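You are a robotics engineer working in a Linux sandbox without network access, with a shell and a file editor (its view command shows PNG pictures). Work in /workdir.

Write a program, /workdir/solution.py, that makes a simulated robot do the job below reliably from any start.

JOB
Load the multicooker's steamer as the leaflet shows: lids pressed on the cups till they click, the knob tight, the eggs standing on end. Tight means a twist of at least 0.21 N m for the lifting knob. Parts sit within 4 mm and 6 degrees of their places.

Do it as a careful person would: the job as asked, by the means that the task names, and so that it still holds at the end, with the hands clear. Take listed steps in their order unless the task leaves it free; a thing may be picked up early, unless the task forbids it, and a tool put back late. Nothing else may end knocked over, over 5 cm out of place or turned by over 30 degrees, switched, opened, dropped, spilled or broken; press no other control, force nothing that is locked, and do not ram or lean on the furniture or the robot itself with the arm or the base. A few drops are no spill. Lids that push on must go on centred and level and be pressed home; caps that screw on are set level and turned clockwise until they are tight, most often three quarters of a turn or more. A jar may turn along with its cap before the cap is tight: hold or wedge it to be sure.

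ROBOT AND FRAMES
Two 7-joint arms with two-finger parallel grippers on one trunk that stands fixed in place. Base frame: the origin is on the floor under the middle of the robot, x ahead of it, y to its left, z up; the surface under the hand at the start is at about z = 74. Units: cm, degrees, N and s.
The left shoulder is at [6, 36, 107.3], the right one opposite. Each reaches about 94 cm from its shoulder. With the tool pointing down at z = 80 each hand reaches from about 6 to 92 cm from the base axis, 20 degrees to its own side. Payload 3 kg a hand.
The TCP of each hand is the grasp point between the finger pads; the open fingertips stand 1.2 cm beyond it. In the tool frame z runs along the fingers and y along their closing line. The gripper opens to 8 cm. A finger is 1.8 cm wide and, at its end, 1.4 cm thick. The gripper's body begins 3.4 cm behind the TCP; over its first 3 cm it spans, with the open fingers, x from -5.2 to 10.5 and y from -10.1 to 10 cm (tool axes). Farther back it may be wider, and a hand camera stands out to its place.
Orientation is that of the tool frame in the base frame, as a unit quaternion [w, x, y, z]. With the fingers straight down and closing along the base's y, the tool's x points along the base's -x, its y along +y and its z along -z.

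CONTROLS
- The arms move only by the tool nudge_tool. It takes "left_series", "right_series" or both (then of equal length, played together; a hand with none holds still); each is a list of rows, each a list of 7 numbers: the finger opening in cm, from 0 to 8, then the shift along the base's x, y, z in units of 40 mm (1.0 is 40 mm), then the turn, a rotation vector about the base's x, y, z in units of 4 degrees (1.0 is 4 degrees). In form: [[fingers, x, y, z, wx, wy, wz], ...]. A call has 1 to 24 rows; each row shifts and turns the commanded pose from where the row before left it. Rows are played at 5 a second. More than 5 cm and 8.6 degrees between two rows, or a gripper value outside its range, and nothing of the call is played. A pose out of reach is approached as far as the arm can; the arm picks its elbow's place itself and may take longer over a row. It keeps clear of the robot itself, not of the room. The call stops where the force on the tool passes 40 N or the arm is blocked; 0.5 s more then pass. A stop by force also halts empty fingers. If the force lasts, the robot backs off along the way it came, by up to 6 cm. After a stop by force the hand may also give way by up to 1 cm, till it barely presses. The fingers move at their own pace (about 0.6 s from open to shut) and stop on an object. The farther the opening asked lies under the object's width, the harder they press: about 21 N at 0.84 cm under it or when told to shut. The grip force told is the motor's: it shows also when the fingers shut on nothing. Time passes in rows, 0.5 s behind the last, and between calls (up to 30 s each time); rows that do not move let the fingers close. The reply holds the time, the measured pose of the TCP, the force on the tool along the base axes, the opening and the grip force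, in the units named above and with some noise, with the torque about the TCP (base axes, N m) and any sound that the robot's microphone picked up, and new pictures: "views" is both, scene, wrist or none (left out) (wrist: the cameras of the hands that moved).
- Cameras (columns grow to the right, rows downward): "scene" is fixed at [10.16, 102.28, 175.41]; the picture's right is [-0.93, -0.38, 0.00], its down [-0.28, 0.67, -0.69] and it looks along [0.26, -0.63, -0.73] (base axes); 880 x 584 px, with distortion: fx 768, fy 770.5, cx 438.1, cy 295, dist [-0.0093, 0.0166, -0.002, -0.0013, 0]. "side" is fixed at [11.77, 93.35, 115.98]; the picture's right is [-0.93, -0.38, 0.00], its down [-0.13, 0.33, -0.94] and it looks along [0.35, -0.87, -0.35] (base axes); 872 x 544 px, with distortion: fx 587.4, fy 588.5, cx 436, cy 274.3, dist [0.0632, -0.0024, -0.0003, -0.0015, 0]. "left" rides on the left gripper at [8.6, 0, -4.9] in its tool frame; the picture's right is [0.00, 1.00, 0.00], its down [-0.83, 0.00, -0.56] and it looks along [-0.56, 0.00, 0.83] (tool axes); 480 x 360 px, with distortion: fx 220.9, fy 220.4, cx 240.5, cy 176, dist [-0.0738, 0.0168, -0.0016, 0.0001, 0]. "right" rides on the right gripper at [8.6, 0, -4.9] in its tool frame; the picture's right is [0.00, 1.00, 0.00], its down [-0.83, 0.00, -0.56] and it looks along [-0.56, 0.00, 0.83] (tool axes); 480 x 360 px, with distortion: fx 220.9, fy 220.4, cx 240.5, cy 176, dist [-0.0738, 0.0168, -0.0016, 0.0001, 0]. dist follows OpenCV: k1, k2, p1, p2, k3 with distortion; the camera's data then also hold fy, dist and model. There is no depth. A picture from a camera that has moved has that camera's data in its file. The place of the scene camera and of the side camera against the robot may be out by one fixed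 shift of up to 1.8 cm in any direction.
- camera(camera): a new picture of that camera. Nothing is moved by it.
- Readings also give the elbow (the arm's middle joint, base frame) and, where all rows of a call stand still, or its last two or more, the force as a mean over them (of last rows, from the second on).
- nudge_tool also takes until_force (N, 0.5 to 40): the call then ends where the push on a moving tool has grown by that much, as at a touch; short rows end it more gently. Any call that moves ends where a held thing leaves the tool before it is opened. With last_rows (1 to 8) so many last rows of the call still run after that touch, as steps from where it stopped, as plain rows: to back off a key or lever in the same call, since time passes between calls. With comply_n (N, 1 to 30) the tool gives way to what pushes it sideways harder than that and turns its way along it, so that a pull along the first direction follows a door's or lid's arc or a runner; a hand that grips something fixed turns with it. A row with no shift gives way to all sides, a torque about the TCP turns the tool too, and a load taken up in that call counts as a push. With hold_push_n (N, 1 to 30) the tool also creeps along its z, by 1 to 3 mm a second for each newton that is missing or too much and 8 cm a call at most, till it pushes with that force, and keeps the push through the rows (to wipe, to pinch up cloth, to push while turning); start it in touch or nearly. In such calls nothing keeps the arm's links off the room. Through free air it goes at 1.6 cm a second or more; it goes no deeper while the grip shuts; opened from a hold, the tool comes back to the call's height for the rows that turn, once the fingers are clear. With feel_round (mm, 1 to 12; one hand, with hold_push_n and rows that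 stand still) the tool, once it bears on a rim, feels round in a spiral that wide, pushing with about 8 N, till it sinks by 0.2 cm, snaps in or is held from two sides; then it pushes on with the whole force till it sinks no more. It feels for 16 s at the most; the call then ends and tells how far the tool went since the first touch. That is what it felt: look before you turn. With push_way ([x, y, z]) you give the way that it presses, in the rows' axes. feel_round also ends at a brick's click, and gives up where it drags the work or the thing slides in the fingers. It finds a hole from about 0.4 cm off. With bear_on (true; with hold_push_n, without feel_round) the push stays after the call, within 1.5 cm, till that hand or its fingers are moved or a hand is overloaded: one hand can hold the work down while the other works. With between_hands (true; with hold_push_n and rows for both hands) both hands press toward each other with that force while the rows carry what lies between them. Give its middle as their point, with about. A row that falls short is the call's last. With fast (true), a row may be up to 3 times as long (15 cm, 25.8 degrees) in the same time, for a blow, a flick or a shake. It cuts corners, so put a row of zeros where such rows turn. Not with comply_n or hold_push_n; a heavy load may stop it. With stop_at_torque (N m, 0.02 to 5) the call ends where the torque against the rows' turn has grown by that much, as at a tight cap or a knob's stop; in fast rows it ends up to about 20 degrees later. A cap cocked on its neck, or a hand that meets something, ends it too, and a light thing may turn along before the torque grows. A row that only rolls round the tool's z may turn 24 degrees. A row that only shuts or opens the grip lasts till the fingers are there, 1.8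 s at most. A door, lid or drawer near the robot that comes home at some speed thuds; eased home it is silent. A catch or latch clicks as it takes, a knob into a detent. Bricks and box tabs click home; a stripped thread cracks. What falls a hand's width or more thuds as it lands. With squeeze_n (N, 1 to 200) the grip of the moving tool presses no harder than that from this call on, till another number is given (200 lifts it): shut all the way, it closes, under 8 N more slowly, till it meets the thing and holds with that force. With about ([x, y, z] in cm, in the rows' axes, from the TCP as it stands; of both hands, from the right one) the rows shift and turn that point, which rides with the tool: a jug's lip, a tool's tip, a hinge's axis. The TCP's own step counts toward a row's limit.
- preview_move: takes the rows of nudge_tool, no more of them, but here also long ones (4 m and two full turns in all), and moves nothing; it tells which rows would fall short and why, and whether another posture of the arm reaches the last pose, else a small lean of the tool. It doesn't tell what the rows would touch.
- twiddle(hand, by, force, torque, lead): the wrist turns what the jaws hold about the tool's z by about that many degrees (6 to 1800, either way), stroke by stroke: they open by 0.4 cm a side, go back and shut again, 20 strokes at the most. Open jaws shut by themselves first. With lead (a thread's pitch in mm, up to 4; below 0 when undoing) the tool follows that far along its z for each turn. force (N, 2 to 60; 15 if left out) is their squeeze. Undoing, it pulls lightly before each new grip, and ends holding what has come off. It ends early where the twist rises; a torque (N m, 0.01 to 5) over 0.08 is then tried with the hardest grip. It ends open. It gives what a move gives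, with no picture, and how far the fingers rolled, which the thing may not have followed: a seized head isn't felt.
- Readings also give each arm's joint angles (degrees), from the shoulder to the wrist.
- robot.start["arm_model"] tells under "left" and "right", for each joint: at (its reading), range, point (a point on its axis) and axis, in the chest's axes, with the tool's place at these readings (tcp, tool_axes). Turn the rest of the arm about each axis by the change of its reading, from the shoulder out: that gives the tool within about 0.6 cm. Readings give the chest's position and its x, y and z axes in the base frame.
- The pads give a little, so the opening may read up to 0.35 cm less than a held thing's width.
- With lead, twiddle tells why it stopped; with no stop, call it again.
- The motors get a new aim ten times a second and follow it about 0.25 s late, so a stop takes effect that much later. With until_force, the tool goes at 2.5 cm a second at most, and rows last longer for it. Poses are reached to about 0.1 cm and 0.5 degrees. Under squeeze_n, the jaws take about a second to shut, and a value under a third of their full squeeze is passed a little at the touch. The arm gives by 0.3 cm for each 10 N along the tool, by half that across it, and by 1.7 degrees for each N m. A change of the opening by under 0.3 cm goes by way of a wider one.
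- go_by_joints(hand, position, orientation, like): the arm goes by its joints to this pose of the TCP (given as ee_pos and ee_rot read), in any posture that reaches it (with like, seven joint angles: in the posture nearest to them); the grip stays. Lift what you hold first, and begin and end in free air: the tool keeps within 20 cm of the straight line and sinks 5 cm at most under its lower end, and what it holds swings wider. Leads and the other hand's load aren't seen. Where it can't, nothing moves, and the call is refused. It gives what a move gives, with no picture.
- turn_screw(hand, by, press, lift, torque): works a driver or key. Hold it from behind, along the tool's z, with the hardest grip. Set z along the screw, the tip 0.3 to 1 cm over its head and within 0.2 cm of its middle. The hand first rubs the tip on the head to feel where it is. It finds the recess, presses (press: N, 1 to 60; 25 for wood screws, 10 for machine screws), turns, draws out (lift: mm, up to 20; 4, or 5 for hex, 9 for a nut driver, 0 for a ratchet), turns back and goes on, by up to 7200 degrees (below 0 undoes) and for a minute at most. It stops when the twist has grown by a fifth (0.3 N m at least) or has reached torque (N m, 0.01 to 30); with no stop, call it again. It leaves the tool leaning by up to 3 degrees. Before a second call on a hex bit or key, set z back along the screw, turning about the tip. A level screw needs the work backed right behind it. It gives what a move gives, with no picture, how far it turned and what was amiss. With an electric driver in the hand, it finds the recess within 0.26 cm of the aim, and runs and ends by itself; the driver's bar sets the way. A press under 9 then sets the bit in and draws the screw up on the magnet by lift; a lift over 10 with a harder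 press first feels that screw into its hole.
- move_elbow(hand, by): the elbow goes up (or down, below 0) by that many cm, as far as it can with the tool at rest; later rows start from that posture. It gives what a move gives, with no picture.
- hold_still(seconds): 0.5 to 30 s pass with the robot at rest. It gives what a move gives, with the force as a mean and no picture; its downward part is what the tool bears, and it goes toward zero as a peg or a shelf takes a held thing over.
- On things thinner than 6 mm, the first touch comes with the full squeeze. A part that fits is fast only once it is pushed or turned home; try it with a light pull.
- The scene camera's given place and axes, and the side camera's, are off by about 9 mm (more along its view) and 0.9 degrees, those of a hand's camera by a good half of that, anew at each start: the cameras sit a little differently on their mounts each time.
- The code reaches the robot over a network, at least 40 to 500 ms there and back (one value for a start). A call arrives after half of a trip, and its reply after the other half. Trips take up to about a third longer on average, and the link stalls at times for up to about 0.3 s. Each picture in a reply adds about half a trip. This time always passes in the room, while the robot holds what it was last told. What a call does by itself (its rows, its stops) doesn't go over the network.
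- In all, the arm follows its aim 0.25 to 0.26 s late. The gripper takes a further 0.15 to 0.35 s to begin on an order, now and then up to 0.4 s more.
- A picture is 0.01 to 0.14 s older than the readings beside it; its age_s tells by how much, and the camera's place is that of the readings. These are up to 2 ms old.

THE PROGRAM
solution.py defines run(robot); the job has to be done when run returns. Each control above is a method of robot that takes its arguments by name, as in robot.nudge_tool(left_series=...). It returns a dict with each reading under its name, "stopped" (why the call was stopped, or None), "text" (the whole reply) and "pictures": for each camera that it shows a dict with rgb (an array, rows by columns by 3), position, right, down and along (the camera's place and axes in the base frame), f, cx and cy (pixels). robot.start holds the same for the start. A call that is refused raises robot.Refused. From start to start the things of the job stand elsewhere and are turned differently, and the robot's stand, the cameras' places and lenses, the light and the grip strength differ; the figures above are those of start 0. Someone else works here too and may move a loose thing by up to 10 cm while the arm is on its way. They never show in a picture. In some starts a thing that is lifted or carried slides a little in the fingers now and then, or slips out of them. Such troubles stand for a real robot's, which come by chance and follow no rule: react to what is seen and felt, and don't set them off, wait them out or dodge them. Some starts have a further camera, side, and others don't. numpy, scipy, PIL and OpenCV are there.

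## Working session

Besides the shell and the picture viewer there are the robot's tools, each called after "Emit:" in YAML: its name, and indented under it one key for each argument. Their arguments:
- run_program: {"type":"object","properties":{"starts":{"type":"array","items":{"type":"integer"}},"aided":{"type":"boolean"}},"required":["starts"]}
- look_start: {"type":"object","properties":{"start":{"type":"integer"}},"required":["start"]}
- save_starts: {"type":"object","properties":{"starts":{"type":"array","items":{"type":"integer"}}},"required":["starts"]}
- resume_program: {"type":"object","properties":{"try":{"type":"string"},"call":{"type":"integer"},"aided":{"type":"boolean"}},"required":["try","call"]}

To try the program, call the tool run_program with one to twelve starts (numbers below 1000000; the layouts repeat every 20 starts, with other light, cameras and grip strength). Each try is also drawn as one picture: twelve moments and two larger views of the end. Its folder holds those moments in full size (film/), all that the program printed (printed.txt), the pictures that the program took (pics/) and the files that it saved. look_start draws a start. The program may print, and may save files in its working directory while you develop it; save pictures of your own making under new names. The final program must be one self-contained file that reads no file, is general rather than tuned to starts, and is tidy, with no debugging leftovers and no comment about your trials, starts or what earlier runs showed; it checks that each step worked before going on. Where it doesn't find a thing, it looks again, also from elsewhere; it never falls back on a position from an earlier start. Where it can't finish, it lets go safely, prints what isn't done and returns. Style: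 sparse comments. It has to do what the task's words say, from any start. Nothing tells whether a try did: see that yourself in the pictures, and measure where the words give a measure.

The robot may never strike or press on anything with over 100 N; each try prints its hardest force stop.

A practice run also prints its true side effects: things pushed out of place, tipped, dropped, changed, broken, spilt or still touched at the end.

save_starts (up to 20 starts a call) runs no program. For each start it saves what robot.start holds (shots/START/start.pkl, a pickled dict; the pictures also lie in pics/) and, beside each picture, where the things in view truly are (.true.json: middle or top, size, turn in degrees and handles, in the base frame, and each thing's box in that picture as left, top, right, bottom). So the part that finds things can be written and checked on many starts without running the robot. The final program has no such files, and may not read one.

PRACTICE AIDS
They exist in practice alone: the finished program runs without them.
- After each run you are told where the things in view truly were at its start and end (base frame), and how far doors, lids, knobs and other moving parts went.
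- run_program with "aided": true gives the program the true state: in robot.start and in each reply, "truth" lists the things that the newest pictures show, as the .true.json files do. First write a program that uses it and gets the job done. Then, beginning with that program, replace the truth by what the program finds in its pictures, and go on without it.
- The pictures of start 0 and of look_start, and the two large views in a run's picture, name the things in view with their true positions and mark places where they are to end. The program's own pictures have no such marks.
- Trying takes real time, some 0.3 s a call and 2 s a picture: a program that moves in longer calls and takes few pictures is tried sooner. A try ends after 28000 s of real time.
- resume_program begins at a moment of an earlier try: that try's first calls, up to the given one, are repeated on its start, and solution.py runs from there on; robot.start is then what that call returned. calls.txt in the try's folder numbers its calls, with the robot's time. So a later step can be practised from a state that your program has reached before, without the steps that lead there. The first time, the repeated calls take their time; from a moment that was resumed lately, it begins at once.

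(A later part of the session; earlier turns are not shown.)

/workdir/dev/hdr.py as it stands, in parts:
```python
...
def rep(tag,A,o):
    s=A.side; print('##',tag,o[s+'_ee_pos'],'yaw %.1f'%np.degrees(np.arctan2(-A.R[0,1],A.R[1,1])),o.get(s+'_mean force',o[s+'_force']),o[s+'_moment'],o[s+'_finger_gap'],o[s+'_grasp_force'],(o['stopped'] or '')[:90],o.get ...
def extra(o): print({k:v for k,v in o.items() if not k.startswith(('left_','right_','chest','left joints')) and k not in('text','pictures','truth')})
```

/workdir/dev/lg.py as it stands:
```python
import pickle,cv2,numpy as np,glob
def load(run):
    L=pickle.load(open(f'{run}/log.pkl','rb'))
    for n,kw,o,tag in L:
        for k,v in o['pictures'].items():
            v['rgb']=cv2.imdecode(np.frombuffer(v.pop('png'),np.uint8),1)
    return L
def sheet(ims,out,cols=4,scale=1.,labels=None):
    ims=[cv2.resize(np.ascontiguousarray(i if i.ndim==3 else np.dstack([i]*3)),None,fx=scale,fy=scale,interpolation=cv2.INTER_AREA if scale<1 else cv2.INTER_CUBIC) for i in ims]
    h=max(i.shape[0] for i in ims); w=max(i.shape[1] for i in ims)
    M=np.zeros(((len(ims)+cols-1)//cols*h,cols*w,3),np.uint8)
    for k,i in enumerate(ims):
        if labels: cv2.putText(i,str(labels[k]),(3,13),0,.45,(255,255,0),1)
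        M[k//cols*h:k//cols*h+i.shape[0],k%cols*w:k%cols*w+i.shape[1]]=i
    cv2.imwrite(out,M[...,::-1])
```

View /workdir/view/a.png

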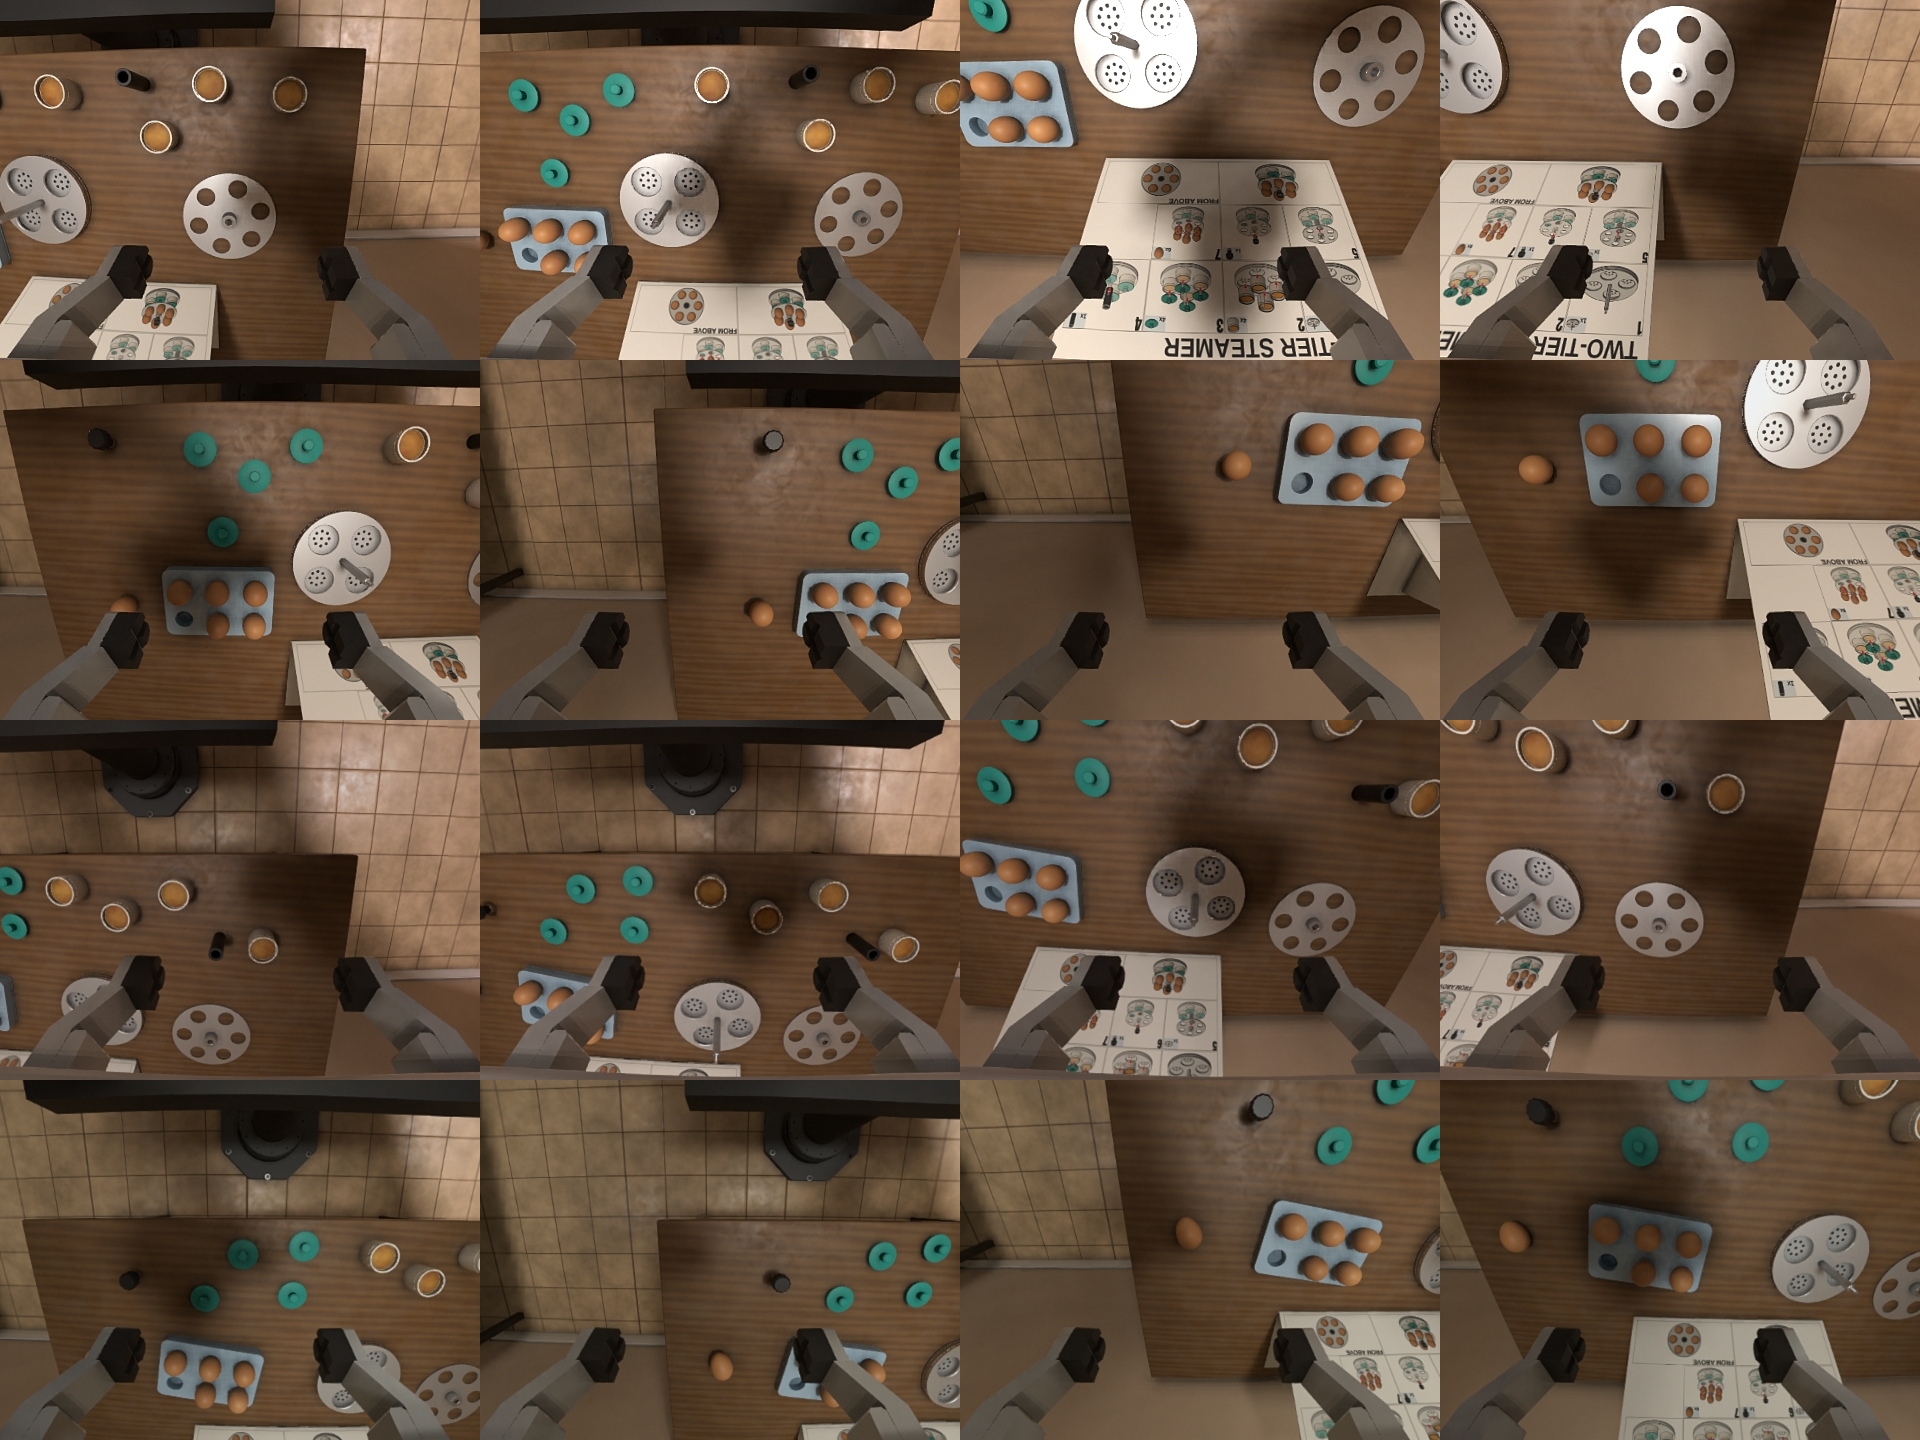

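```bash
cd /workdir; cat > src/a_head.py <<'E'
"""Loads the two-tier steamer: cups, lids, sleeve, rack, knob, eggs. Lengths in cm, angles in degrees."""
from functools import cached_property

import cv2
import numpy as np
from scipy import ndimage
from scipy.optimize import least_squares
from scipy.spatial.transform import Rotation

UP = np.array([0., 0., 1.])


def unit(v):
    return v / (np.linalg.norm(v, axis=-1, keepdims=True) + 1e-12)


def norm(v):
    return float(np.linalg.norm(v))


def wrap(angle, period=360):
    return (angle + period / 2) % period - period / 2


def bearing(v):
    return float(np.degrees(np.arctan2(v[1], v[0])))


def polar(radius, angle, z=0.):
    a = np.radians(angle)
    return np.stack(np.broadcast_arrays(radius * np.cos(a), radius * np.sin(a), z), -1)


def turn(vector):
    return Rotation.from_rotvec(np.radians(vector)).as_matrix()


def turn_of(R):
    return np.degrees(Rotation.from_matrix(R).as_rotvec())


def spin(yaw):
    return turn(UP * yaw)


def tool(yaw, pitch=0.):
    """Fingers down; a positive pitch points them back under the camera."""
    return spin(yaw) @ turn([0, pitch, 0]) @ np.diag([-1., 1., -1.])


def yaw_of(R):
    return bearing(R[:, 1]) - 90

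E
cat > src/b_vision.py <<'E'

# ---------------------------------------------------------------- the parts

SEATS = polar(5.6, 45 + 90 * np.arange(4), .4)
DOTS = (SEATS[:, None] + np.vstack([[0, 0, 0], polar(1.4, 45 * np.arange(8))])).reshape(-1, 3)
HOLES = polar(6.2, 60 * np.arange(6))
EGG_RADII, EGG_MIDDLE = np.array([2.2, 2.2, 2.85]), np.array([0, 0, 2.85])
TRAY_CELLS = np.array([[x, y, .7] for x in (-6.8, 0, 6.8) for y in (-3.4, 3.4)])

# Stacked cylinders (radius, from, to), measured from the foot.
SOLIDS = {
    'base': [(9.2, 0, 1.6), (.65, 1.6, 10.2), (.25, 10.2, 11.4)],
    'cup': [(2.65, 0, 4.2)],
    'lid': [(2.33, 0, .5), (2.75, .5, .8), (.8, .8, 2.3)],
    'sleeve': [(1.25, 0, 6.8)],
    'rack': [(9., 0, .4), (1.4, .4, 2.)],
    'knob': [(.87, 0, 1.1), (.8, 1.1, 2.3), (1.55, 2.3, 4.4)],
    'egg': [(1.2, 0, 5.7), (1.65, .45, 5.25), (2., .95, 4.75), (2.2, 1.65, 4.05)],
}
# Circles (x, y, z, radius) and straight sides (radius, from, to) that show as edges.
RINGS = {
    'base': [(0, 0, 1.6, 9.2)] + [(x, y, 1.6, 2.75) for x, y, _ in SEATS],
    'cup': [(0, 0, 4.2, 2.65), (0, 0, 4.2, 2.35)],
    'lid': [(0, 0, .8, 2.75), (0, 0, 2.3, .8)],
    'sleeve': [(0, 0, 6.8, 1.25), (0, 0, 0, 1.25)],
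    'rack': [(0, 0, .4, 9.)] + [(x, y, .4, 1.78) for x, y, _ in HOLES],
    'knob': [(0, 0, 4.4, 1.55), (0, 0, 2.3, 1.55), (0, 0, 0, .87)],
}
SIDES = {
    'base': [(.65, 1.6, 10.2)],
    'cup': [(2.62, .6, 4.2)],
    'lid': [(.8, .8, 2.3)],
    'sleeve': [(1.25, 0, 6.8)],
    'rack': [],
    'knob': [(.82, 0, 2.3), (1.55, 2.3, 4.4)],
}


class Thing:
    def __init__(self, kind, p, R=None):
        self.kind, self.p, self.R = kind, np.array(p, float), np.eye(3) if R is None else R
        self.score = 0.

    def world(self, local):
        return self.p + np.asarray(local, float) @ self.R.T

    def local(self, points):
        return (points - self.p) @ self.R

    @property
    def height(self):
        return max(top for _, _, top in SOLIDS[self.kind])

    @property
    def radius(self):
        return max(r for r, _, _ in SOLIDS[self.kind])

    @property
    def middle(self):
        return self.world(UP * self.height / 2)

    @property
    def tilt(self):
        return float(np.degrees(np.arccos(np.clip(self.R[2, 2], -1, 1))))

    def moved(self, shift, rotation=(0, 0, 0), about=None):
        about, Q = self.middle if about is None else about, turn(rotation)
        return Thing(self.kind, about + shift + Q @ (self.p - about), Q @ self.R)

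    def outline(self, eye, spacing):
        """Points and tangents of the edges seen from eye."""
        e = self.local(eye)
        if self.kind == 'egg':
            e = (e - EGG_MIDDLE) / EGG_RADII
            a = unit(np.cross(e, [.31, .95, .03]))
            b = unit(np.cross(e, a))
            c = polar(1, np.linspace(0, 360, int(15 / spacing), endpoint=False))
            P = e / (e @ e) + np.sqrt(max(1 - 1 / (e @ e), 0)) * (c[:, :1] * a + c[:, 1:2] * b)
            T = c[:, :1] * b - c[:, 1:2] * a
            return self.world(P * EGG_RADII + EGG_MIDDLE), unit(T * EGG_RADII) @ self.R.T
        P, T = [], []
        for x, y, z, r in RINGS[self.kind]:
            angles = np.linspace(0, 360, max(6, int(6.3 * r / spacing)), endpoint=False)
            P.append(polar(r, angles) + [x, y, z])
            T.append(polar(1, angles + 90))
        for r, low, high in SIDES[self.kind]:
            if norm(e[:2]) > 1.5 * r:
                z = np.arange(low + spacing / 2, high, spacing)
                for sign in (-1, 1):
                    P.append(polar(r, bearing(e) + sign * np.degrees(np.arccos(r / norm(e[:2]))), z))
                    T.append(np.tile(UP, (len(z), 1)))
        P, T = self.world(np.vstack(P)), np.vstack(T) @ self.R.T
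        seen = ~self.hides(P, eye, -.07)
        return P[seen], T[seen]

    def hides(self, points, eye, margin=.1):
        a = self.local(points)
        d = self.local(eye) - a
        dd, ad = (d[:, :2] ** 2).sum(1) + 1e-9, (a[:, :2] * d[:, :2]).sum(1)
        hidden = np.zeros(len(a), bool)
        for r, low, high in SOLIDS[self.kind]:
            root = np.sqrt(np.maximum(ad ** 2 - dd * ((a[:, :2] ** 2).sum(1) - (r + margin) ** 2), 0))
            slab = (np.array([[low - margin], [high + margin]]) - a[:, 2]) / (d[:, 2] + 1e-9)
            enter = np.maximum(np.maximum((-ad - root) / dd, slab.min(0)), 0)
            hidden |= np.minimum(np.minimum((-ad + root) / dd, slab.max(0)), 1) > enter
        return hidden


# ---------------------------------------------------------------- seeing

CAMERA_AT = np.array([8.6, 0, -4.86])
CAMERA_AXES = Rotation.from_matrix([[0, -.8263, -.5632], [1, 0, 0], [0, -.5632, .8263]]).as_matrix()


def box(xs, ys, zs):
    return np.array([[x, y, z] for x in xs for y in ys for z in zs], float)


def sample(image, uv):
    flat = np.ascontiguousarray(uv, np.float32).reshape(len(uv), -1, 2)
    return cv2.remap(image, flat, None, cv2.INTER_LINEAR).reshape(uv.shape[:-1] + image.shape[2:])


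class View:
    """A wrist picture; its pose follows from the tool's and from the camera's mounting error."""

    def __init__(self, reply, side, mount):
        picture = reply['pictures'][side]
        self.side, self.mount, self.gap = side, mount, reply[side + '_finger_gap']
        self.rgb = picture['rgb'].astype(np.float32)
        self.focal = np.array([picture['f'], picture.get('fy', picture['f'])], np.float32)
        self.centre = np.array([picture['cx'], picture['cy']], np.float32)
        self.dist = [float(k) for k in picture.get('dist', np.zeros(5))]
        self.axes = Rotation.from_matrix(np.array([picture[k] for k in ('right', 'down', 'along')]).T).as_matrix()
        self.tool_p, self.tool_R = np.array(reply[side + '_ee_pos'], float), self.axes @ CAMERA_AXES.T

    @property
    def eye(self):
        return self.tool_p + self.tool_R @ CAMERA_AT + self.axes @ self.mount[:3]

    def project(self, points):
        R = (self.axes @ turn(self.mount[3:])).astype(points.dtype)
        q = (points - self.eye.astype(points.dtype)) @ R
        depth = np.maximum(q[..., 2], .3 * np.hypot(q[..., 0], q[..., 1]) + .01)
        x, y = q[..., 0] / depth, q[..., 1] / depth
        k1, k2, p1, p2, k3 = self.dist
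        rr = x * x + y * y
        gain = 1 + rr * (k1 + rr * (k2 + rr * k3)) + 2 * (p1 * y + p2 * x)
        return np.stack([x * gain + p2 * rr, y * gain + p1 * rr], -1) * self.focal + self.centre

    def pixel(self, point):
        return norm(point - self.eye) / float(self.focal[0])

    @cached_property
    def clear(self):
        """1 where neither the border nor a finger is in the way."""
        mask = np.zeros(self.rgb.shape[:2], np.uint8)
        mask[3:-8, 3:-3] = 1
        for sign in (-1, 1):
            def section(x, inner, outer, z):
                return box((-x, x), sign * (self.gap / 2 + np.array([inner, outer])), [z])
            stations = [section(1., -.1, 1.6, 1.3), section(1.1, -.1, 1.9, -.7), section(1.3, .5, 3., -2.4),
                        section(1.4, -.2, 3.1, -3.6)]
            for a, b in zip(stations, stations[1:]):
                uv = self.project(self.tool_p + np.vstack([a, b]) @ self.tool_R.T)
                cv2.fillConvexPoly(mask, cv2.convexHull(uv.round().astype(np.int32)), 0)
        return cv2.erode(mask, np.ones((3, 3), np.uint8)).astype(np.float32)

    @cached_property
    def colour(self):
        """Log brightness, redness and blueness."""
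        r, g, b = np.log(cv2.GaussianBlur(self.rgb, (0, 0), .7) + 6).transpose(2, 0, 1)
        return np.dstack([(r + g + b) / 3, cv2.GaussianBlur(r - g, (0, 0), .7), cv2.GaussianBlur(b - g, (0, 0), .7)])

    @cached_property
    def edges(self):
        """Edge direction as a doubled angle, scaled by how distinct the edge is, and the clear mask."""
        image = self.colour * np.float32([1, 1.5, 1.5])
        gx, gy = (cv2.Sobel(image, -1, a, 1 - a, scale=1 / 8) for a in (1, 0))
        power = (gx * gx + gy * gy).sum(2) + .05 ** 2
        field = np.dstack([(gx * gx - gy * gy).sum(2) / power, 2 * (gx * gy).sum(2) / power, np.ones_like(power)])
        return field * self.clear[..., None]

    def contour(self, thing, others=(), spacing=None):
        """The thing's edge points in sight, with their pixels and the edge normals there."""
        eye = self.eye
        P, T = thing.outline(eye, spacing or max(2.5 * self.pixel(thing.middle), thing.radius / 18))
        for other in others:
            seen = ~other.hides(P, eye)
            P, T = P[seen], T[seen]
        uv = self.project(P)
        return P, uv, unit(self.project(P + .01 * T) - uv)[:, ::-1] * [1, -1]


def doubled(n):
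    return np.stack([n[:, 0] ** 2 - n[:, 1] ** 2, 2 * n[:, 0] * n[:, 1]], -1)


def agreement(thing, views, others=()):
    """How well the pictures show the thing's edges: near 0 for nothing, near 1 for all."""
    total = count = whole = 0
    for view in views:
        P, uv, n = view.contour(thing, others)
        if len(P):
            e = sample(view.edges, uv)
            total, count, whole = total + (e[:, :2] * doubled(n)).sum(), count + e[:, 2].sum(), max(whole, len(P))
    return float(total / max(count + .15 * whole, .7 * whole, 1))


def scan(template, views, low, high, count):
    """The best places for a thing of this height and attitude between the corners low and high."""
    step = 1.8 * min(view.pixel(np.r_[np.clip(view.eye[:2], low, high), template.middle[2]]) for view in views)
    side = 24
    xs, ys = (np.arange(a, b + side * step, step) for a, b in zip(low, high))
    xs, ys = xs[:len(xs) // side * side], ys[:len(ys) // side * side]
    total, seen = np.zeros((2, len(xs), len(ys)))
    offsets = box(*[(np.arange(side) - (side - 1) / 2) * step] * 2, [0]).astype(np.float32)
    for view in views:
        field = cv2.GaussianBlur(view.edges, (0, 0), .8)
        for i in range(0, len(xs), side):
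            for j in range(0, len(ys), side):
                at = np.array([xs[i:i + side].mean(), ys[j:j + side].mean(), template.middle[2]])
                if not sample(view.clear, view.project(at + offsets[::25])).any():
                    continue
                P, _, n = view.contour(template.moved(at - template.middle), spacing=.2 + template.radius / 7)
                e = sample(field, view.project(offsets[:, None] + P.astype(np.float32)))
                total[i:i + side, j:j + side] += (e[..., :2] * doubled(n)).sum(2).mean(1).reshape(side, side)
                seen[i:i + side, j:j + side] += e[..., 2].mean(1).reshape(side, side)
    score = total / np.maximum(seen + .3, 1)
    i, j = np.nonzero((score == ndimage.maximum_filter(score, int(2.5 / step) | 1)) & (score > .1))
    found = []
    for k in np.argsort(-score[i, j])[:count]:
        found.append(template.moved(np.r_[xs[i[k]], ys[j[k]], template.middle[2]] - template.middle))
        found[-1].score = score[i[k], j[k]]
    return found


def edge_offsets(view, uv, n, reach):
    """For each pixel the distance along n to the most likely edge, and a weight."""
    t = np.arange(-reach - 2, reach + 2.01, .25)
    path = uv[:, None] + t[None, :, None] * n[:, None]
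    along = n[:, None, ::-1] * [1, -1]
    profile = sum(sample(view.rgb, path + k * along) for k in (-1, 0, 1)) / 3
    slope = np.linalg.norm(ndimage.gaussian_filter1d(profile, 2.4, axis=1, order=1), axis=2) * 4
    contrast = slope / (ndimage.gaussian_filter1d(profile.mean(2), 4, axis=1) + 10)
    peak = np.zeros(slope.shape, bool)
    peak[:, 1:-1] = (slope[:, 1:-1] > slope[:, :-2]) & (slope[:, 1:-1] >= slope[:, 2:])
    strength = contrast ** 2 / (contrast ** 2 + .12 ** 2)
    merit = peak * (np.abs(t) <= reach) * strength * np.exp(-.5 * (t / reach) ** 2)
    rows, k = np.arange(len(uv)), merit.argmax(1).clip(1, len(t) - 2)
    a, b, c = (slope[rows, k + d] for d in (-1, 0, 1))
    offset = t[k] + .125 * np.clip((c - a) / np.maximum(2 * b - a - c, 1e-6), -1, 1)
    return offset, (merit[rows, k] > 0) * strength[rows, k] * (sample(view.clear, path[:, ::4]).min(1) > .99)


def fit(thing, views, slack, others=(), frame=np.eye(3), reaches=(3, 2, 1.5, 1.5)):
    """Lays the thing's edges on the pictures'. slack: how far it may be off, along and about frame's axes."""
    slack, x = np.array(slack, float), np.zeros(6)
    now = thing
    for reach in reaches:
        rows, misses, weights = [np.zeros((0, 6))], [[]], [[]]
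        for view in views:
            P, uv, n = view.contour(now, others)
            if len(P):
                offset, weight = edge_offsets(view, uv, n, reach)
                pull = np.stack([((view.project(P + .01 * axis) - uv) * n).sum(1) / .01 for axis in frame.T], 1)
                rows.append(np.c_[pull, np.radians(np.cross((P - now.middle) @ frame, pull))] * slack)
                misses.append(offset)
                weights.append(weight)
        J, miss, weight = np.vstack(rows), np.concatenate(misses), np.concatenate(weights)
        step = np.zeros(6)
        for width in np.geomspace(reach, .5, 6):
            w = weight / (1 + ((miss - J @ step) / width) ** 2)
            step = np.linalg.solve(J.T @ (J * w[:, None]) + np.eye(6), J.T @ (miss * w) - x)
        x += step
        now = thing.moved(frame @ (x * slack)[:3], frame @ (x * slack)[3:])
    now.score = agreement(now, views, others)
    return now

E
cat > dev/vt.py <<'E'
import sys,time; sys.path.insert(0,'dev')
from lg import *
exec(''.join(open(f).read() for f in sorted(glob.glob('src/[ab]_*.py'))))
def survey(run):
    L=load(run); M={h:np.zeros(6) for h in('left','right')}
    V=[View(o,h,M[h]) for h in M for n,kw,o,t in L[1:5]]
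    T={}
    for n,kw,o,t in L:
        for th in o.get('truth',[]): T[th['name'],tuple(th['centre'])]=th
    return V,list(T.values())
KIND={'steamer base':'base','pudding cup':'cup','spacer sleeve':'sleeve','egg rack':'rack','brown egg':'egg','cup lid':'lid'}
def true_things(T):
    out=[]
    for t in T:
        k=KIND.get(t['name'])
        if k:
            a=Thing(k,[0,0,0],spin(t['yaw'])@turn([0,t['tilt'],0])); out.append(a.moved(np.array(t['centre'])-a.middle))
    return out
def draw(v,things,scale=2,others=(),crop=None,gam=.7,mask=False):
    im=(255*(v.rgb/255)**gam)
    if mask: im=im*(.6+.4*v.clear[...,None])+(1-v.clear[...,None])*[60,0,0]
    im=cv2.resize(im.clip(0,255).astype(np.uint8),None,fx=scale,fy=scale,interpolation=cv2.INTER_CUBIC)
    for t in things:
        P,uv,n=v.contour(t,[o for o in others if o is not t])
        for u in uv:
            if abs(u).max()<2000: cv2.circle(im,tuple(int(round(a*16)) for a in (u+.5)*scale-.5),8,(0,255,0),-1,cv2.LINE_8,4)
    if crop is not None:
        c=(v.project(np.array(crop[0],float))*scale).astype(int); w=crop[1]
        im=np.pad(im,((w,w),(w,w),(0,0))); c=np.clip(c,0,[480*scale,360*scale]); im=im[c[1]:c[1]+2*w,c[0]:c[0]+2*w]
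    return im
RUNS=sorted(glob.glob('runs/01[34]_*'))
E
cat > dev/t4.py <<'E'
exec(open('dev/vt.py').read())
for run in RUNS[:16:4]:
    V,T=survey(run); TT=true_things(T); print(run)
    for kind,cnt in(('cup',6),('lid',6),('sleeve',3),('knob',3),('egg',8)):
        t0=time.time(); out=[]
        for views in(V[:4],V[4:]):
            if kind in('cup','sleeve') and views[0].side=='right' or kind in('lid','knob','egg') and views[0].side=='left': continue
            for c in scan(Thing(kind,[0,0,74]),views,(15,-60),(95,70),cnt):
                f=fit(c,views,[1,1,.7,0,0,0]); k=min(TT,key=lambda t:norm((t.middle-f.middle)[:2]))
                d=norm((k.middle-f.middle)[:2])
                out.append('%.2f/%.2f %s'%(c.score,f.score,k.kind if d<1.5 else '(%d,%d)'%tuple(f.p[:2])))
        print('  ',kind,'%.1fs'%(time.time()-t0),'; '.join(out))
E
python3 dev/t4.py
```

```text
runs/013_start0
   cup 5.3s 0.73/0.80 cup; 0.72/0.81 cup; 0.70/0.79 cup; 0.69/0.76 cup; 0.68/0.79 (26,-10); 0.65/0.76 (29,-19)
   lid 3.6s 0.60/0.74 lid; 0.59/0.71 lid; 0.57/0.72 (37,-19); 0.55/0.64 lid; 0.42/0.52 (29,24); 0.26/0.26 (50,0)
   sleeve 5.1s 0.64/0.75 sleeve; 0.31/0.38 (49,-26); 0.30/0.35 cup
   knob 3.6s 0.57/0.64 (35,-36); 0.40/0.40 egg; 0.39/0.42 egg
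   egg 1.8s 0.62/0.77 lid; 0.55/0.76 egg; 0.54/0.61 (37,-19); 0.53/0.77 egg; 0.53/0.59 lid; 0.52/0.83 egg; 0.50/0.59 lid; 0.50/0.62 egg
runs/013_start4
   cup 4.7s 0.72/0.85 cup; 0.68/0.81 cup; 0.68/0.79 cup; 0.67/0.81 cup; 0.67/0.77 (39,-10); 0.65/0.75 (38,-20)
   lid 3.6s 0.70/0.76 (47,-19); 0.69/0.75 lid; 0.65/0.72 lid; 0.64/0.74 lid; 0.42/0.48 (35,20); 0.36/0.44 (45,21)
   sleeve 4.8s 0.61/0.81 sleeve; 0.30/0.33 (57,-22); 0.30/0.35 (47,-24)
   knob 3.9s 0.58/0.65 (48,-28); 0.38/0.37 egg; 0.36/0.37 egg
   egg 2.4s 0.69/0.88 egg; 0.69/0.87 egg; 0.66/0.83 egg; 0.60/0.72 egg; 0.58/0.75 egg; 0.58/0.77 egg; 0.46/0.50 lid; 0.46/0.56 cup
runs/013_start8
   cup 4.9s 0.74/0.84 cup; 0.70/0.81 cup; 0.68/0.78 lid; 0.67/0.76 cup; 0.67/0.77 (38,-20); 0.65/0.77 (33,-11)
   lid 3.2s 0.57/0.73 (39,-23); 0.56/0.70 lid; 0.55/0.72 lid; 0.49/0.72 lid; 0.43/0.53 cup; 0.42/0.48 (42,21)
   sleeve 4.6s 0.64/0.79 sleeve; 0.30/0.37 (72,-13); 0.26/0.33 (45,-26)
   knob 3.6s 0.49/0.62 (39,-35); 0.46/0.46 egg; 0.44/0.41 egg
   egg 2.3s 0.79/0.85 egg; 0.77/0.85 egg; 0.74/0.82 egg; 0.74/0.82 egg; 0.69/0.78 egg; 0.61/0.69 egg; 0.58/0.70 cup; 0.48/0.52 (40,17)
runs/014_start13
   cup 5.4s 0.72/0.81 cup; 0.70/0.80 cup; 0.69/0.77 cup; 0.68/0.76 cup; 0.66/0.76 (37,-19); 0.64/0.75 (27,-19)
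   lid 3.7s 0.66/0.74 lid; 0.65/0.75 lid; 0.65/0.72 (39,-34); 0.64/0.72 lid; 0.43/0.52 (30,14); 0.43/0.53 (34,24)
   sleeve 5.1s 0.64/0.75 sleeve; 0.30/0.33 (64,-18); 0.29/0.34 (58,-9)
   knob 4.2s 0.56/0.66 (36,-41); 0.41/0.43 egg; 0.37/0.37 egg
   egg 2.7s 0.69/0.82 egg; 0.66/0.85 egg; 0.65/0.80 egg; 0.64/0.76 egg; 0.61/0.80 egg; 0.58/0.69 cup; 0.52/0.76 egg; 0.47/0.56 cup
```

```bash
cd /workdir; cat > dev/t5.py <<'E'
exec(open('dev/vt.py').read())
S={}
def probes(t):
    r,z={'base':(8.8,1.6),'rack':(3.2,.4),'cup':(1,3.9),'lid':(1.9,.8),'sleeve':(.5,3.4),'knob':(.7,3.3),'egg':(1,2.85)}[t.kind]
    return t.world(polar(r,np.arange(0,360,20),z))
for run in RUNS:
    V,T=survey(run); TT=true_things(T)
    TT+=[fit(c,V[4:],[1,1,.7,0,0,0]) for c in scan(Thing('knob',[0,0,74]),V[4:],(20,-55),(65,-10),1)]
    for views in(V[:4],V[4:]):
        G=box(np.arange(30,70,1.),np.arange(-35,45,1.),[74])
        C=np.vstack([sample(v.colour,v.project(G))[sample(v.clear,v.project(G))>.99] for v in views]); ref=np.median(C,0)
        S.setdefault('table',[]).append(ref)
        for t in TT:
            f=fit(t,views,[1,1,.7,0,0,0],reaches=(6,4,3,2))
            if f.score<.5: continue
            for v in views:
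                uv=v.project(probes(f)); ok=sample(v.clear,uv)>.99
                if ok.mean()<.8: continue
                c=np.median(sample(v.colour,uv)[ok],0)
                uv=v.project(f.world(polar(f.radius+2.5,np.arange(0,360,10)))); ok=sample(v.clear,uv)>.99
                s=np.median(sample(v.colour,uv)[ok],0)
                S.setdefault(t.kind,[]).append(np.r_[c-ref,c[0]-s[0]])
np.set_printoptions(precision=2,suppress=True,linewidth=150)
for k,a in S.items():
    a=np.array(a); print(k,len(a)); 
    for j in range(a.shape[1]): print('   ','LUVl'[j],np.percentile(a[:,j],[0,2,10,50,90,98,100]))
E
python3 dev/t5.py
```

```text
table 32
    L [4.29 4.32 4.35 4.48 4.67 4.79 4.86]
    U [0.19 0.21 0.25 0.28 0.31 0.33 0.36]
    V [-0.36 -0.35 -0.34 -0.31 -0.28 -0.26 -0.25]
base 52
    L [0.24 0.29 0.5  0.66 0.85 0.92 1.  ]
    U [-0.29 -0.28 -0.24 -0.2  -0.18 -0.16 -0.16]
    V [0.18 0.18 0.2  0.24 0.27 0.27 0.29]
    l [0.55 0.56 0.58 0.68 0.87 0.96 0.98]
cup 181
    L [-0.77 -0.61 -0.28  0.22  0.35  0.4   0.45]
    U [0.02 0.04 0.06 0.1  0.14 0.21 0.24]
    V [-0.57 -0.52 -0.42 -0.34 -0.27 -0.24 -0.23]
    l [-0.18 -0.    0.12  0.25  0.35  0.39  0.46]
sleeve 50
    L [-2.17 -2.05 -1.48 -1.31 -0.97 -0.68 -0.26]
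    U [-0.19 -0.17 -0.12 -0.04  0.01  0.04  0.05]
    V [-0.1  -0.04  0.01  0.08  0.18  0.24  0.25]
    l [-2.28 -1.67 -1.38 -1.08 -0.74 -0.62 -0.5 ]
rack 58
    L [0.1  0.12 0.3  0.5  0.83 0.91 1.11]
    U [-0.29 -0.28 -0.23 -0.19 -0.16 -0.13 -0.11]
    V [0.12 0.13 0.19 0.22 0.25 0.29 0.33]
    l [0.35 0.42 0.5  0.7  0.9  1.12 1.29]
egg 456
    L [-0.89 -0.5  -0.28  0.12  0.26  0.34  0.41]
    U [-0.1   0.07  0.09  0.12  0.16  0.18  0.23]
    V [-0.31 -0.23 -0.2  -0.16 -0.12 -0.1   0.1 ]
    l [-0.73 -0.41 -0.31 -0.1   0.22  0.38  0.44]
lid 160
    L [-0.54 -0.44 -0.07  0.14  0.22  0.25  0.31]
    U [-1.25 -1.24 -1.22 -1.15 -1.06 -1.03 -1.01]
    V [0.1  0.14 0.15 0.18 0.21 0.22 0.22]
    l [-0.32 -0.06  0.02  0.11  0.17  0.21  0.23]
knob 39
    L [-1.34 -1.26 -1.09 -0.59  0.06  0.19  0.22]
    U [-0.25 -0.25 -0.24 -0.2  -0.13 -0.08 -0.05]
    V [0.07 0.08 0.13 0.23 0.27 0.29 0.3 ]
    l [-0.72 -0.67 -0.53 -0.35 -0.07  0.03  0.04]
```

```bash
cd /workdir; cat > dev/t6.py <<'E'
exec(open('dev/vt.py').read())
CAL={'left':np.r_[-0.462,0.083,0.106,0.11,0.12,-0.26],'right':np.r_[-0.575,-0.483,0.678,-0.43,-0.74,-0.02]}
L=load('runs/013_start0')
V=[View(o,h,CAL[h]) for h,k in(('left',3),('left',4),('right',4),('left',0)) for n,kw,o,t in L[k:k+1]]
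ims=[]
for v in V:
    im=draw(v,[],2,mask=True)
    for x in range(0,480,20): cv2.line(im,(2*x,0),(2*x,6 if x%100 else 16),(0,255,255))
    for y in range(0,360,20): cv2.line(im,(0,2*y),(6 if y%100 else 16,2*y),(0,255,255))
    ims.append(im)
sheet(ims,'view/a.png',2,1)
E
python3 dev/t6.py
```

```text
(no output)
```

View /workdir/view/a.png

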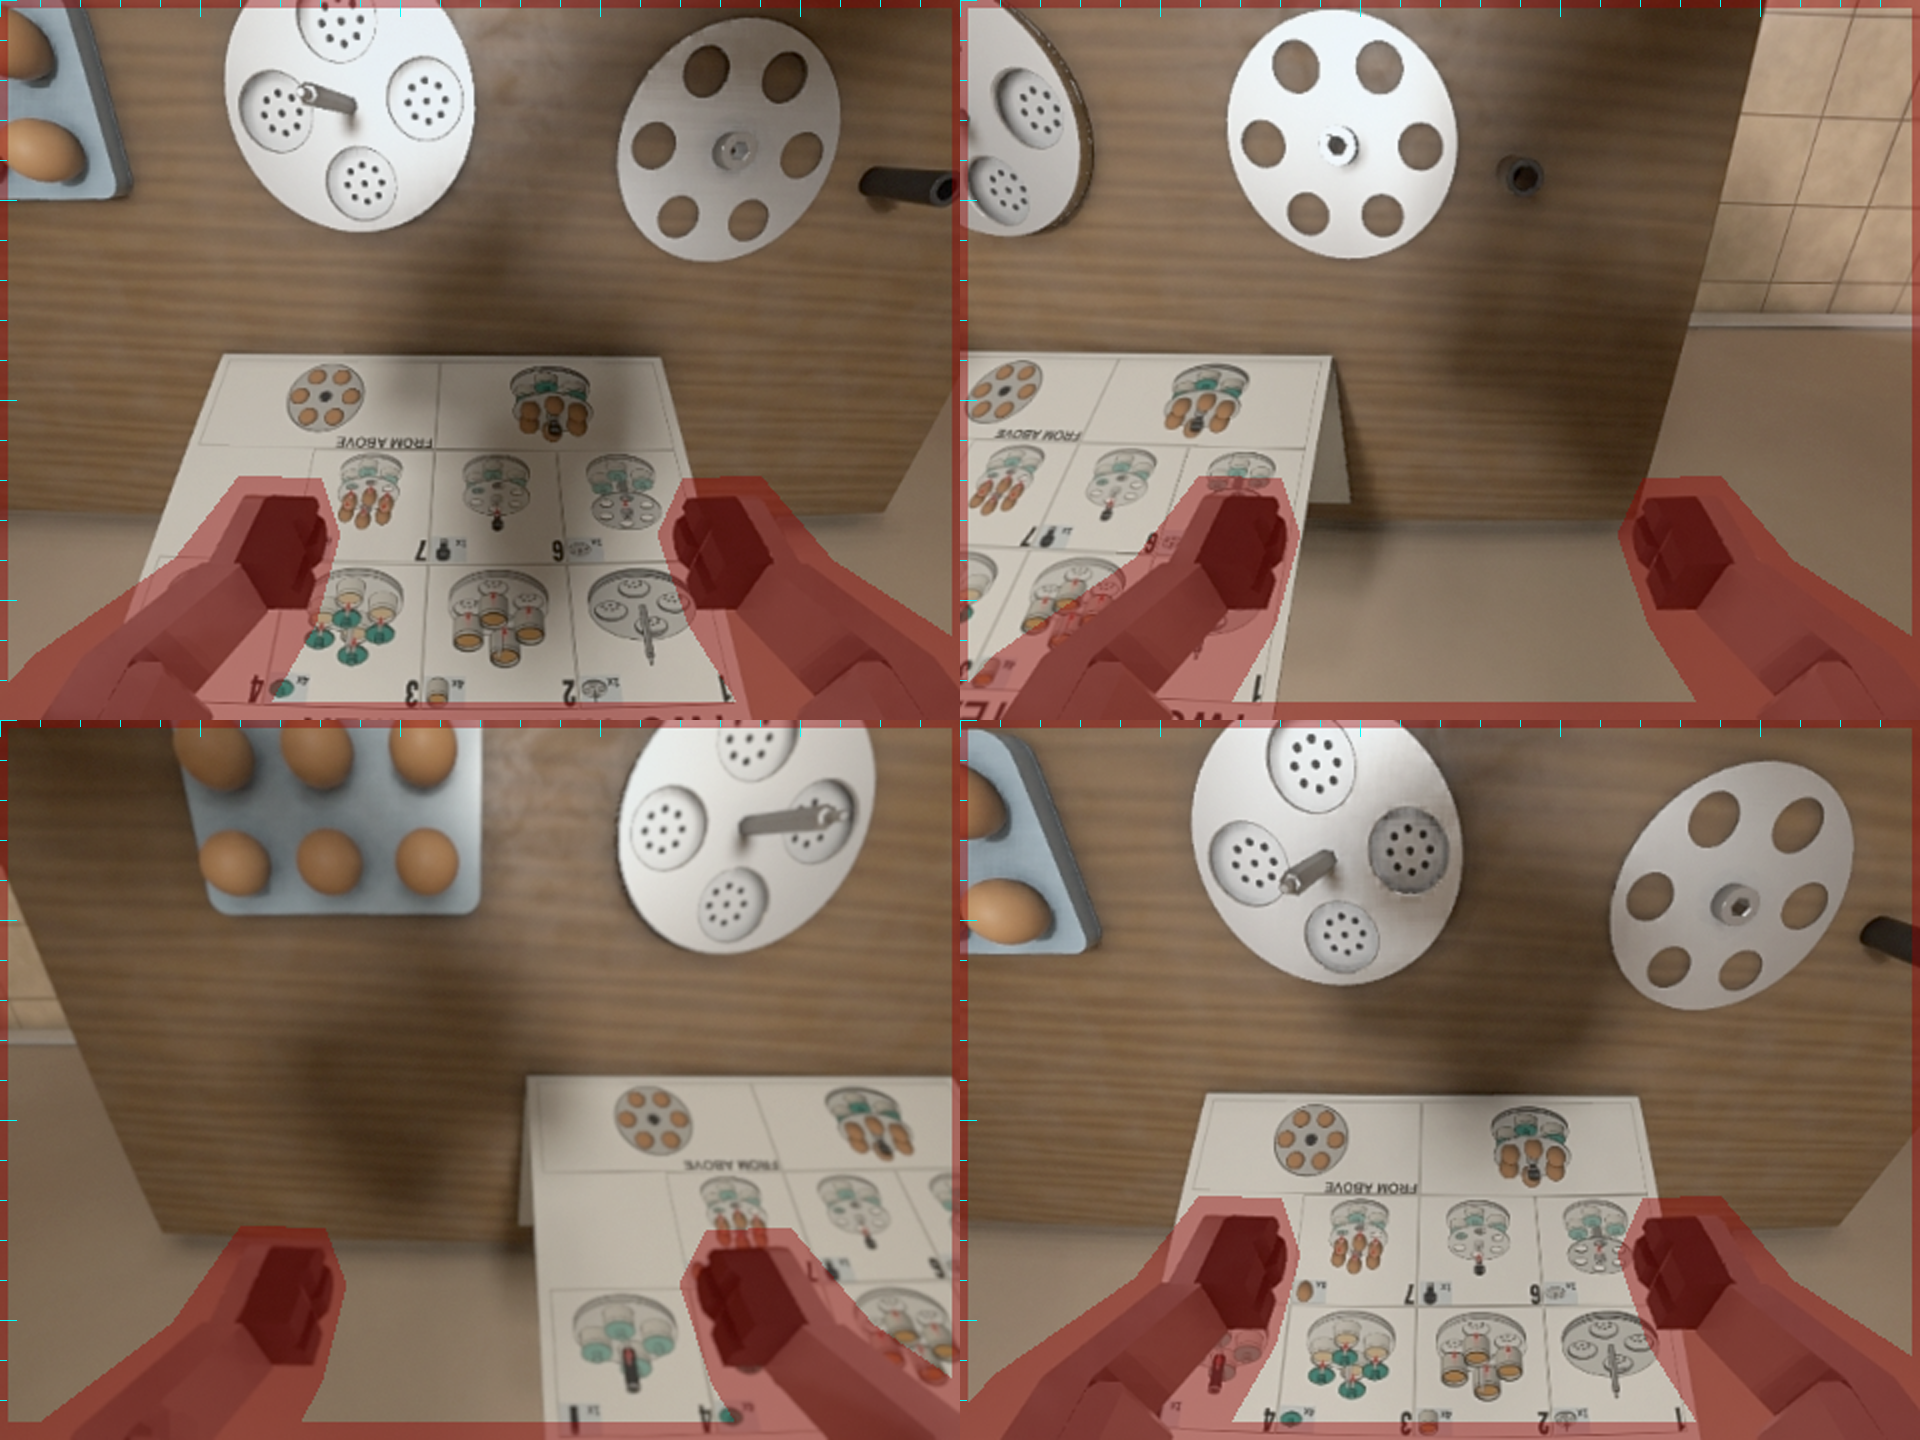

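```bash
cd /workdir; cat >> dev/t6.py <<'E'
def tri(obs):
    r=least_squares(lambda p:np.concatenate([V[k].project(p)-(np.array(u)/2-.25) for k,u in obs]),[70,5,80.]); return r.x.round(2),np.abs(r.fun).max().round(1)
print('corner+y',tri([(0,(660,358)),(1,(371,355)),(3,(678,378))]))
print('corner-y',tri([(0,(223,353)),(2,(527,356)),(3,(247,374))]))
print('6',tri([(0,(558,550)),(3,(586,570)),(1,(190,515))]))
print('1',tri([(0,(725,686)),(3,(722,692)),(1,(294,686))]))
print('4',tri([(0,(256,688)),(3,(287,694)),(2,(708,694))]))
j=L[0][2]['pictures']['scene']
def ray(u): return unit(np.array(j['right'])*(u[0]-j['cx'])/j['f']+np.array(j['down'])*(u[1]-j['cy'])/j['fy']+np.array(j['along']))
for u in((153,188),(263,327)):
    c=np.array(j['position']); r=ray(u); y=tri([(0,(660,358)),(1,(371,355)),(3,(678,378))])[0][1]; print(c+r*(y-c[1])/r[1])
v=V[0]
for u in((0,510),(884,514)):
    print('table far',least_squares(lambda p:v.project(np.r_[p,74])-np.array(u)/2,[80,0.]).x)
E
python3 dev/t6.py
```

```text
corner+y (array([70.87, 30.99, 74.82]), np.float64(0.5))
corner-y (array([ 70.74, -10.92,  74.63]), np.float64(0.3))
6 (array([78.02, 19.79, 89.77]), np.float64(7.8))
1 (array([83.33, 29.63, 97.32]), np.float64(2.2))
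4 (array([82.79, -0.97, 97.48]), np.float64(6.8))
[87.8452291  30.99       98.73424579]
[72.96320459 30.99       71.8678861 ]
table far [ 93.45597571 -46.76140792]
table far [93.61305626 65.27358064]
```

```bash
cd /workdir; cat > dev/t7.py <<'E'
exec(open('dev/vt.py').read())
CAL={'left':np.r_[-0.462,0.083,0.106,0.11,0.12,-0.26],'right':np.r_[-0.575,-0.483,0.678,-0.43,-0.74,-0.02]}
for r in('004','005','006','009'):
    log=pickle.load(open(f'runs/{r}_start0/log.pkl','rb'))
    print(r,[(i,t,h[0]) for i,(t,h,o) in enumerate(log)])
log=pickle.load(open('runs/005_start0/log.pkl','rb'))
sheet([o['pictures'][k]['rgb'] for t,h,o in log if 'egg' in t for k in('left','right') if k in o['pictures']],'view/a.png',4,.8)
E
python3 dev/t7.py
```

```text
004 [(0, 'base', 'l'), (1, 'base', 'l'), (2, 'base', 'l'), (3, 'base', 'l'), (4, 'base', 'l'), (5, 'base', 'l'), (6, 'base', 'l'), (7, 'base', 'l'), (8, 'base', 'l'), (9, 'post', 'l'), (10, 'baseside', 'l'), (11, 'rack', 'l'), (12, 'rack', 'l'), (13, 'sleeve', 'l'), (14, 'sleeve', 'l'), (15, 'cup', 'l'), (16, 'base', 'r'), (17, 'base', 'r'), (18, 'base', 'r'), (19, 'base', 'r'), (20, 'base', 'r'), (21, 'base', 'r'), (22, 'lid', 'r'), (23, 'eggs', 'r'), (24, 'eggs', 'r'), (25, 'knob', 'r'), (26, 'knob', 'r')]
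005 [(0, 'above', 'b'), (1, 'at', 'b'), (2, 'shut', 'b'), (3, 'knob', 'b'), (4, 'knob', 'b'), (5, 'knob', 'b'), (6, 'knob', 'b'), (7, 'above', 'b'), (8, 'at', 'b'), (9, 'shut', 'b'), (10, 'lid', 'b'), (11, 'lid', 'b'), (12, 'above', 'b'), (13, 'at', 'b'), (14, 'shut', 'b'), (15, 'egg', 'b'), (16, 'egg', 'b')]
006 [(0, 'at', 'l'), (1, 'hover', 'l'), (2, 'pre', 'l'), (3, 'after', 'l'), (4, 'at', 'l'), (5, 'hover', 'l'), (6, 'pre', 'l'), (7, 'after', 'l'), (8, 'at', 'l'), (9, 'hover', 'l'), (10, 'pre', 'l'), (11, 'after', 'l'), (12, 'at', 'l'), (13, 'hover', 'l'), (14, 'pre', 'l'), (15, 'after', 'l'), (16, 'at', 'r'), (17, 'hover', 'r'), (18, 'pre', 'r'), (19, 'after', 'r'), (20, 'at', 'r'), (21, 'hover', 'r'), (22, 'pre', 'r'), (23, 'after', 'r'), (24, 'at', 'r'), (25, 'hover', 'r'), (26, 'pre', 'r'), (27, 'after', 'r'), (28, 'at', 'r'), (29, 'hover', 'r'), (30, 'pre', 'r'), (31, 'after', 'r'), (32, 'at', 'l'), (33, 'hover', 'l'), (34, 'pre', 'l'), (35, 'after', 'l'), (36, 'at', 'l'), (37, 'hover', 'l'), (38, 'pre', 'l'), (39, 'after', 'l'), (40, 'at', 'r'), (41, 'hover', 'r'), (42, 'pre', 'r')]
009 [(0, 'hover', 'l'), (1, 'pre', 'l'), (2, 'after', 'l'), (3, 'at', 'l'), (4, 'hover', 'l'), (5, 'pre', 'l'), (6, 'after', 'l'), (7, 'at', 'r'), (8, 'hover', 'r'), (9, 'pre', 'r'), (10, 'on', 'r')]
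```

View /workdir/view/a.png

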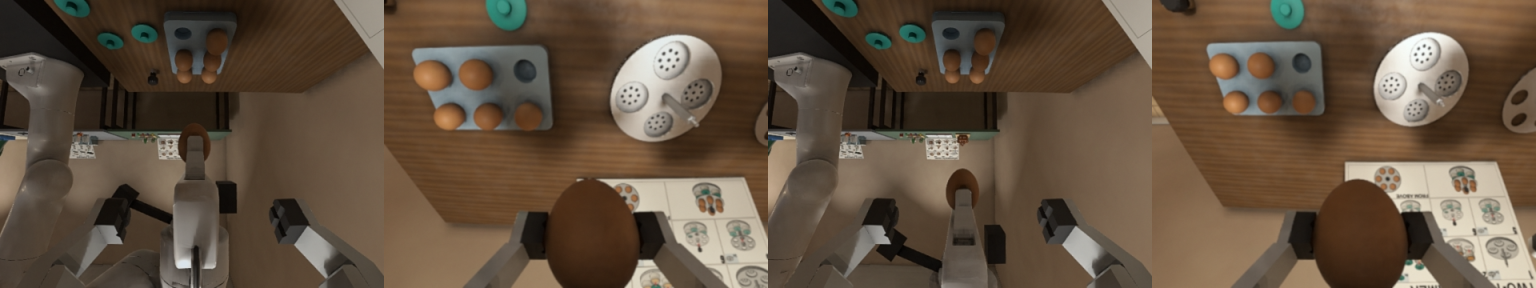

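```bash
cd /workdir; cat > dev/t8.py <<'E'
exec(open('dev/vt.py').read())
np.set_printoptions(precision=2,suppress=True,linewidth=150)
CAL={'left':np.r_[-0.462,0.083,0.106,0.11,0.12,-0.26],'right':np.r_[-0.575,-0.483,0.678,-0.43,-0.74,-0.02]}
def vw(r,i):
    t,h,o=LOG[r][i]; return View(o,h,CAL[h])
LOG={r:pickle.load(open(f'runs/{r}_start0/log.pkl','rb')) for r in('004','006','009')}
ims=[]
for r,i,kind,g in(('006',1,'cup',3.7),('006',5,'cup',3.7),('006',17,'lid',2.2),('006',21,'lid',2.2),('009',0,'sleeve',5.5),('009',4,'rack',1.85),('009',8,'knob',3.5),('006',41,'knob',3.5)):
    v=vw(r,i); t=Thing(kind,v.tool_p-UP*g,spin(-91) if kind=='rack' else None)
    if kind=='rack':
        t=max((Thing(kind,t.p,spin(a)) for a in range(60)),key=lambda t:agreement(t,[v]))
    f=fit(t,[v],[.3,.05,.5,1,3,3 if kind=='rack' else 0],frame=v.tool_R,reaches=(10,6,3,2,1.5))
    print(kind,(f.world([0,0,g])-v.tool_p)@v.tool_R,turn_of(v.tool_R.T@f.R@t.R.T@v.tool_R),'%.2f'%f.score)
    ims.append(draw(v,[f],2,crop=(v.tool_p+v.tool_R@[0,0,1.3],230)))
sheet(ims,'view/a.png',4,1)
E
python3 dev/t8.py
```

```text
cup [-0.34  0.02  0.14] [-0.36  0.46  0.  ] 0.58
cup [-0.14  0.06  0.37] [ 0.72  2.   -0.  ] 0.52
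lid [ 0.06 -0.01  0.03] [-0.04  0.26  0.  ] 0.08
lid [0.19 0.02 0.06] [ 0.04 -2.64  0.  ] 0.52
sleeve [ 0.41 -0.02  0.11] [-0.37 -9.35 -0.  ] 0.55
rack [ 0.07  0.01 -0.07] [-0.3  -0.28 -0.18] 0.64
knob [-0.02  0.07 -0.02] [1.42 4.08 0.  ] 0.47
knob [-0.03 -0.01 -0.03] [1.08 3.56 0.  ] 0.44
```

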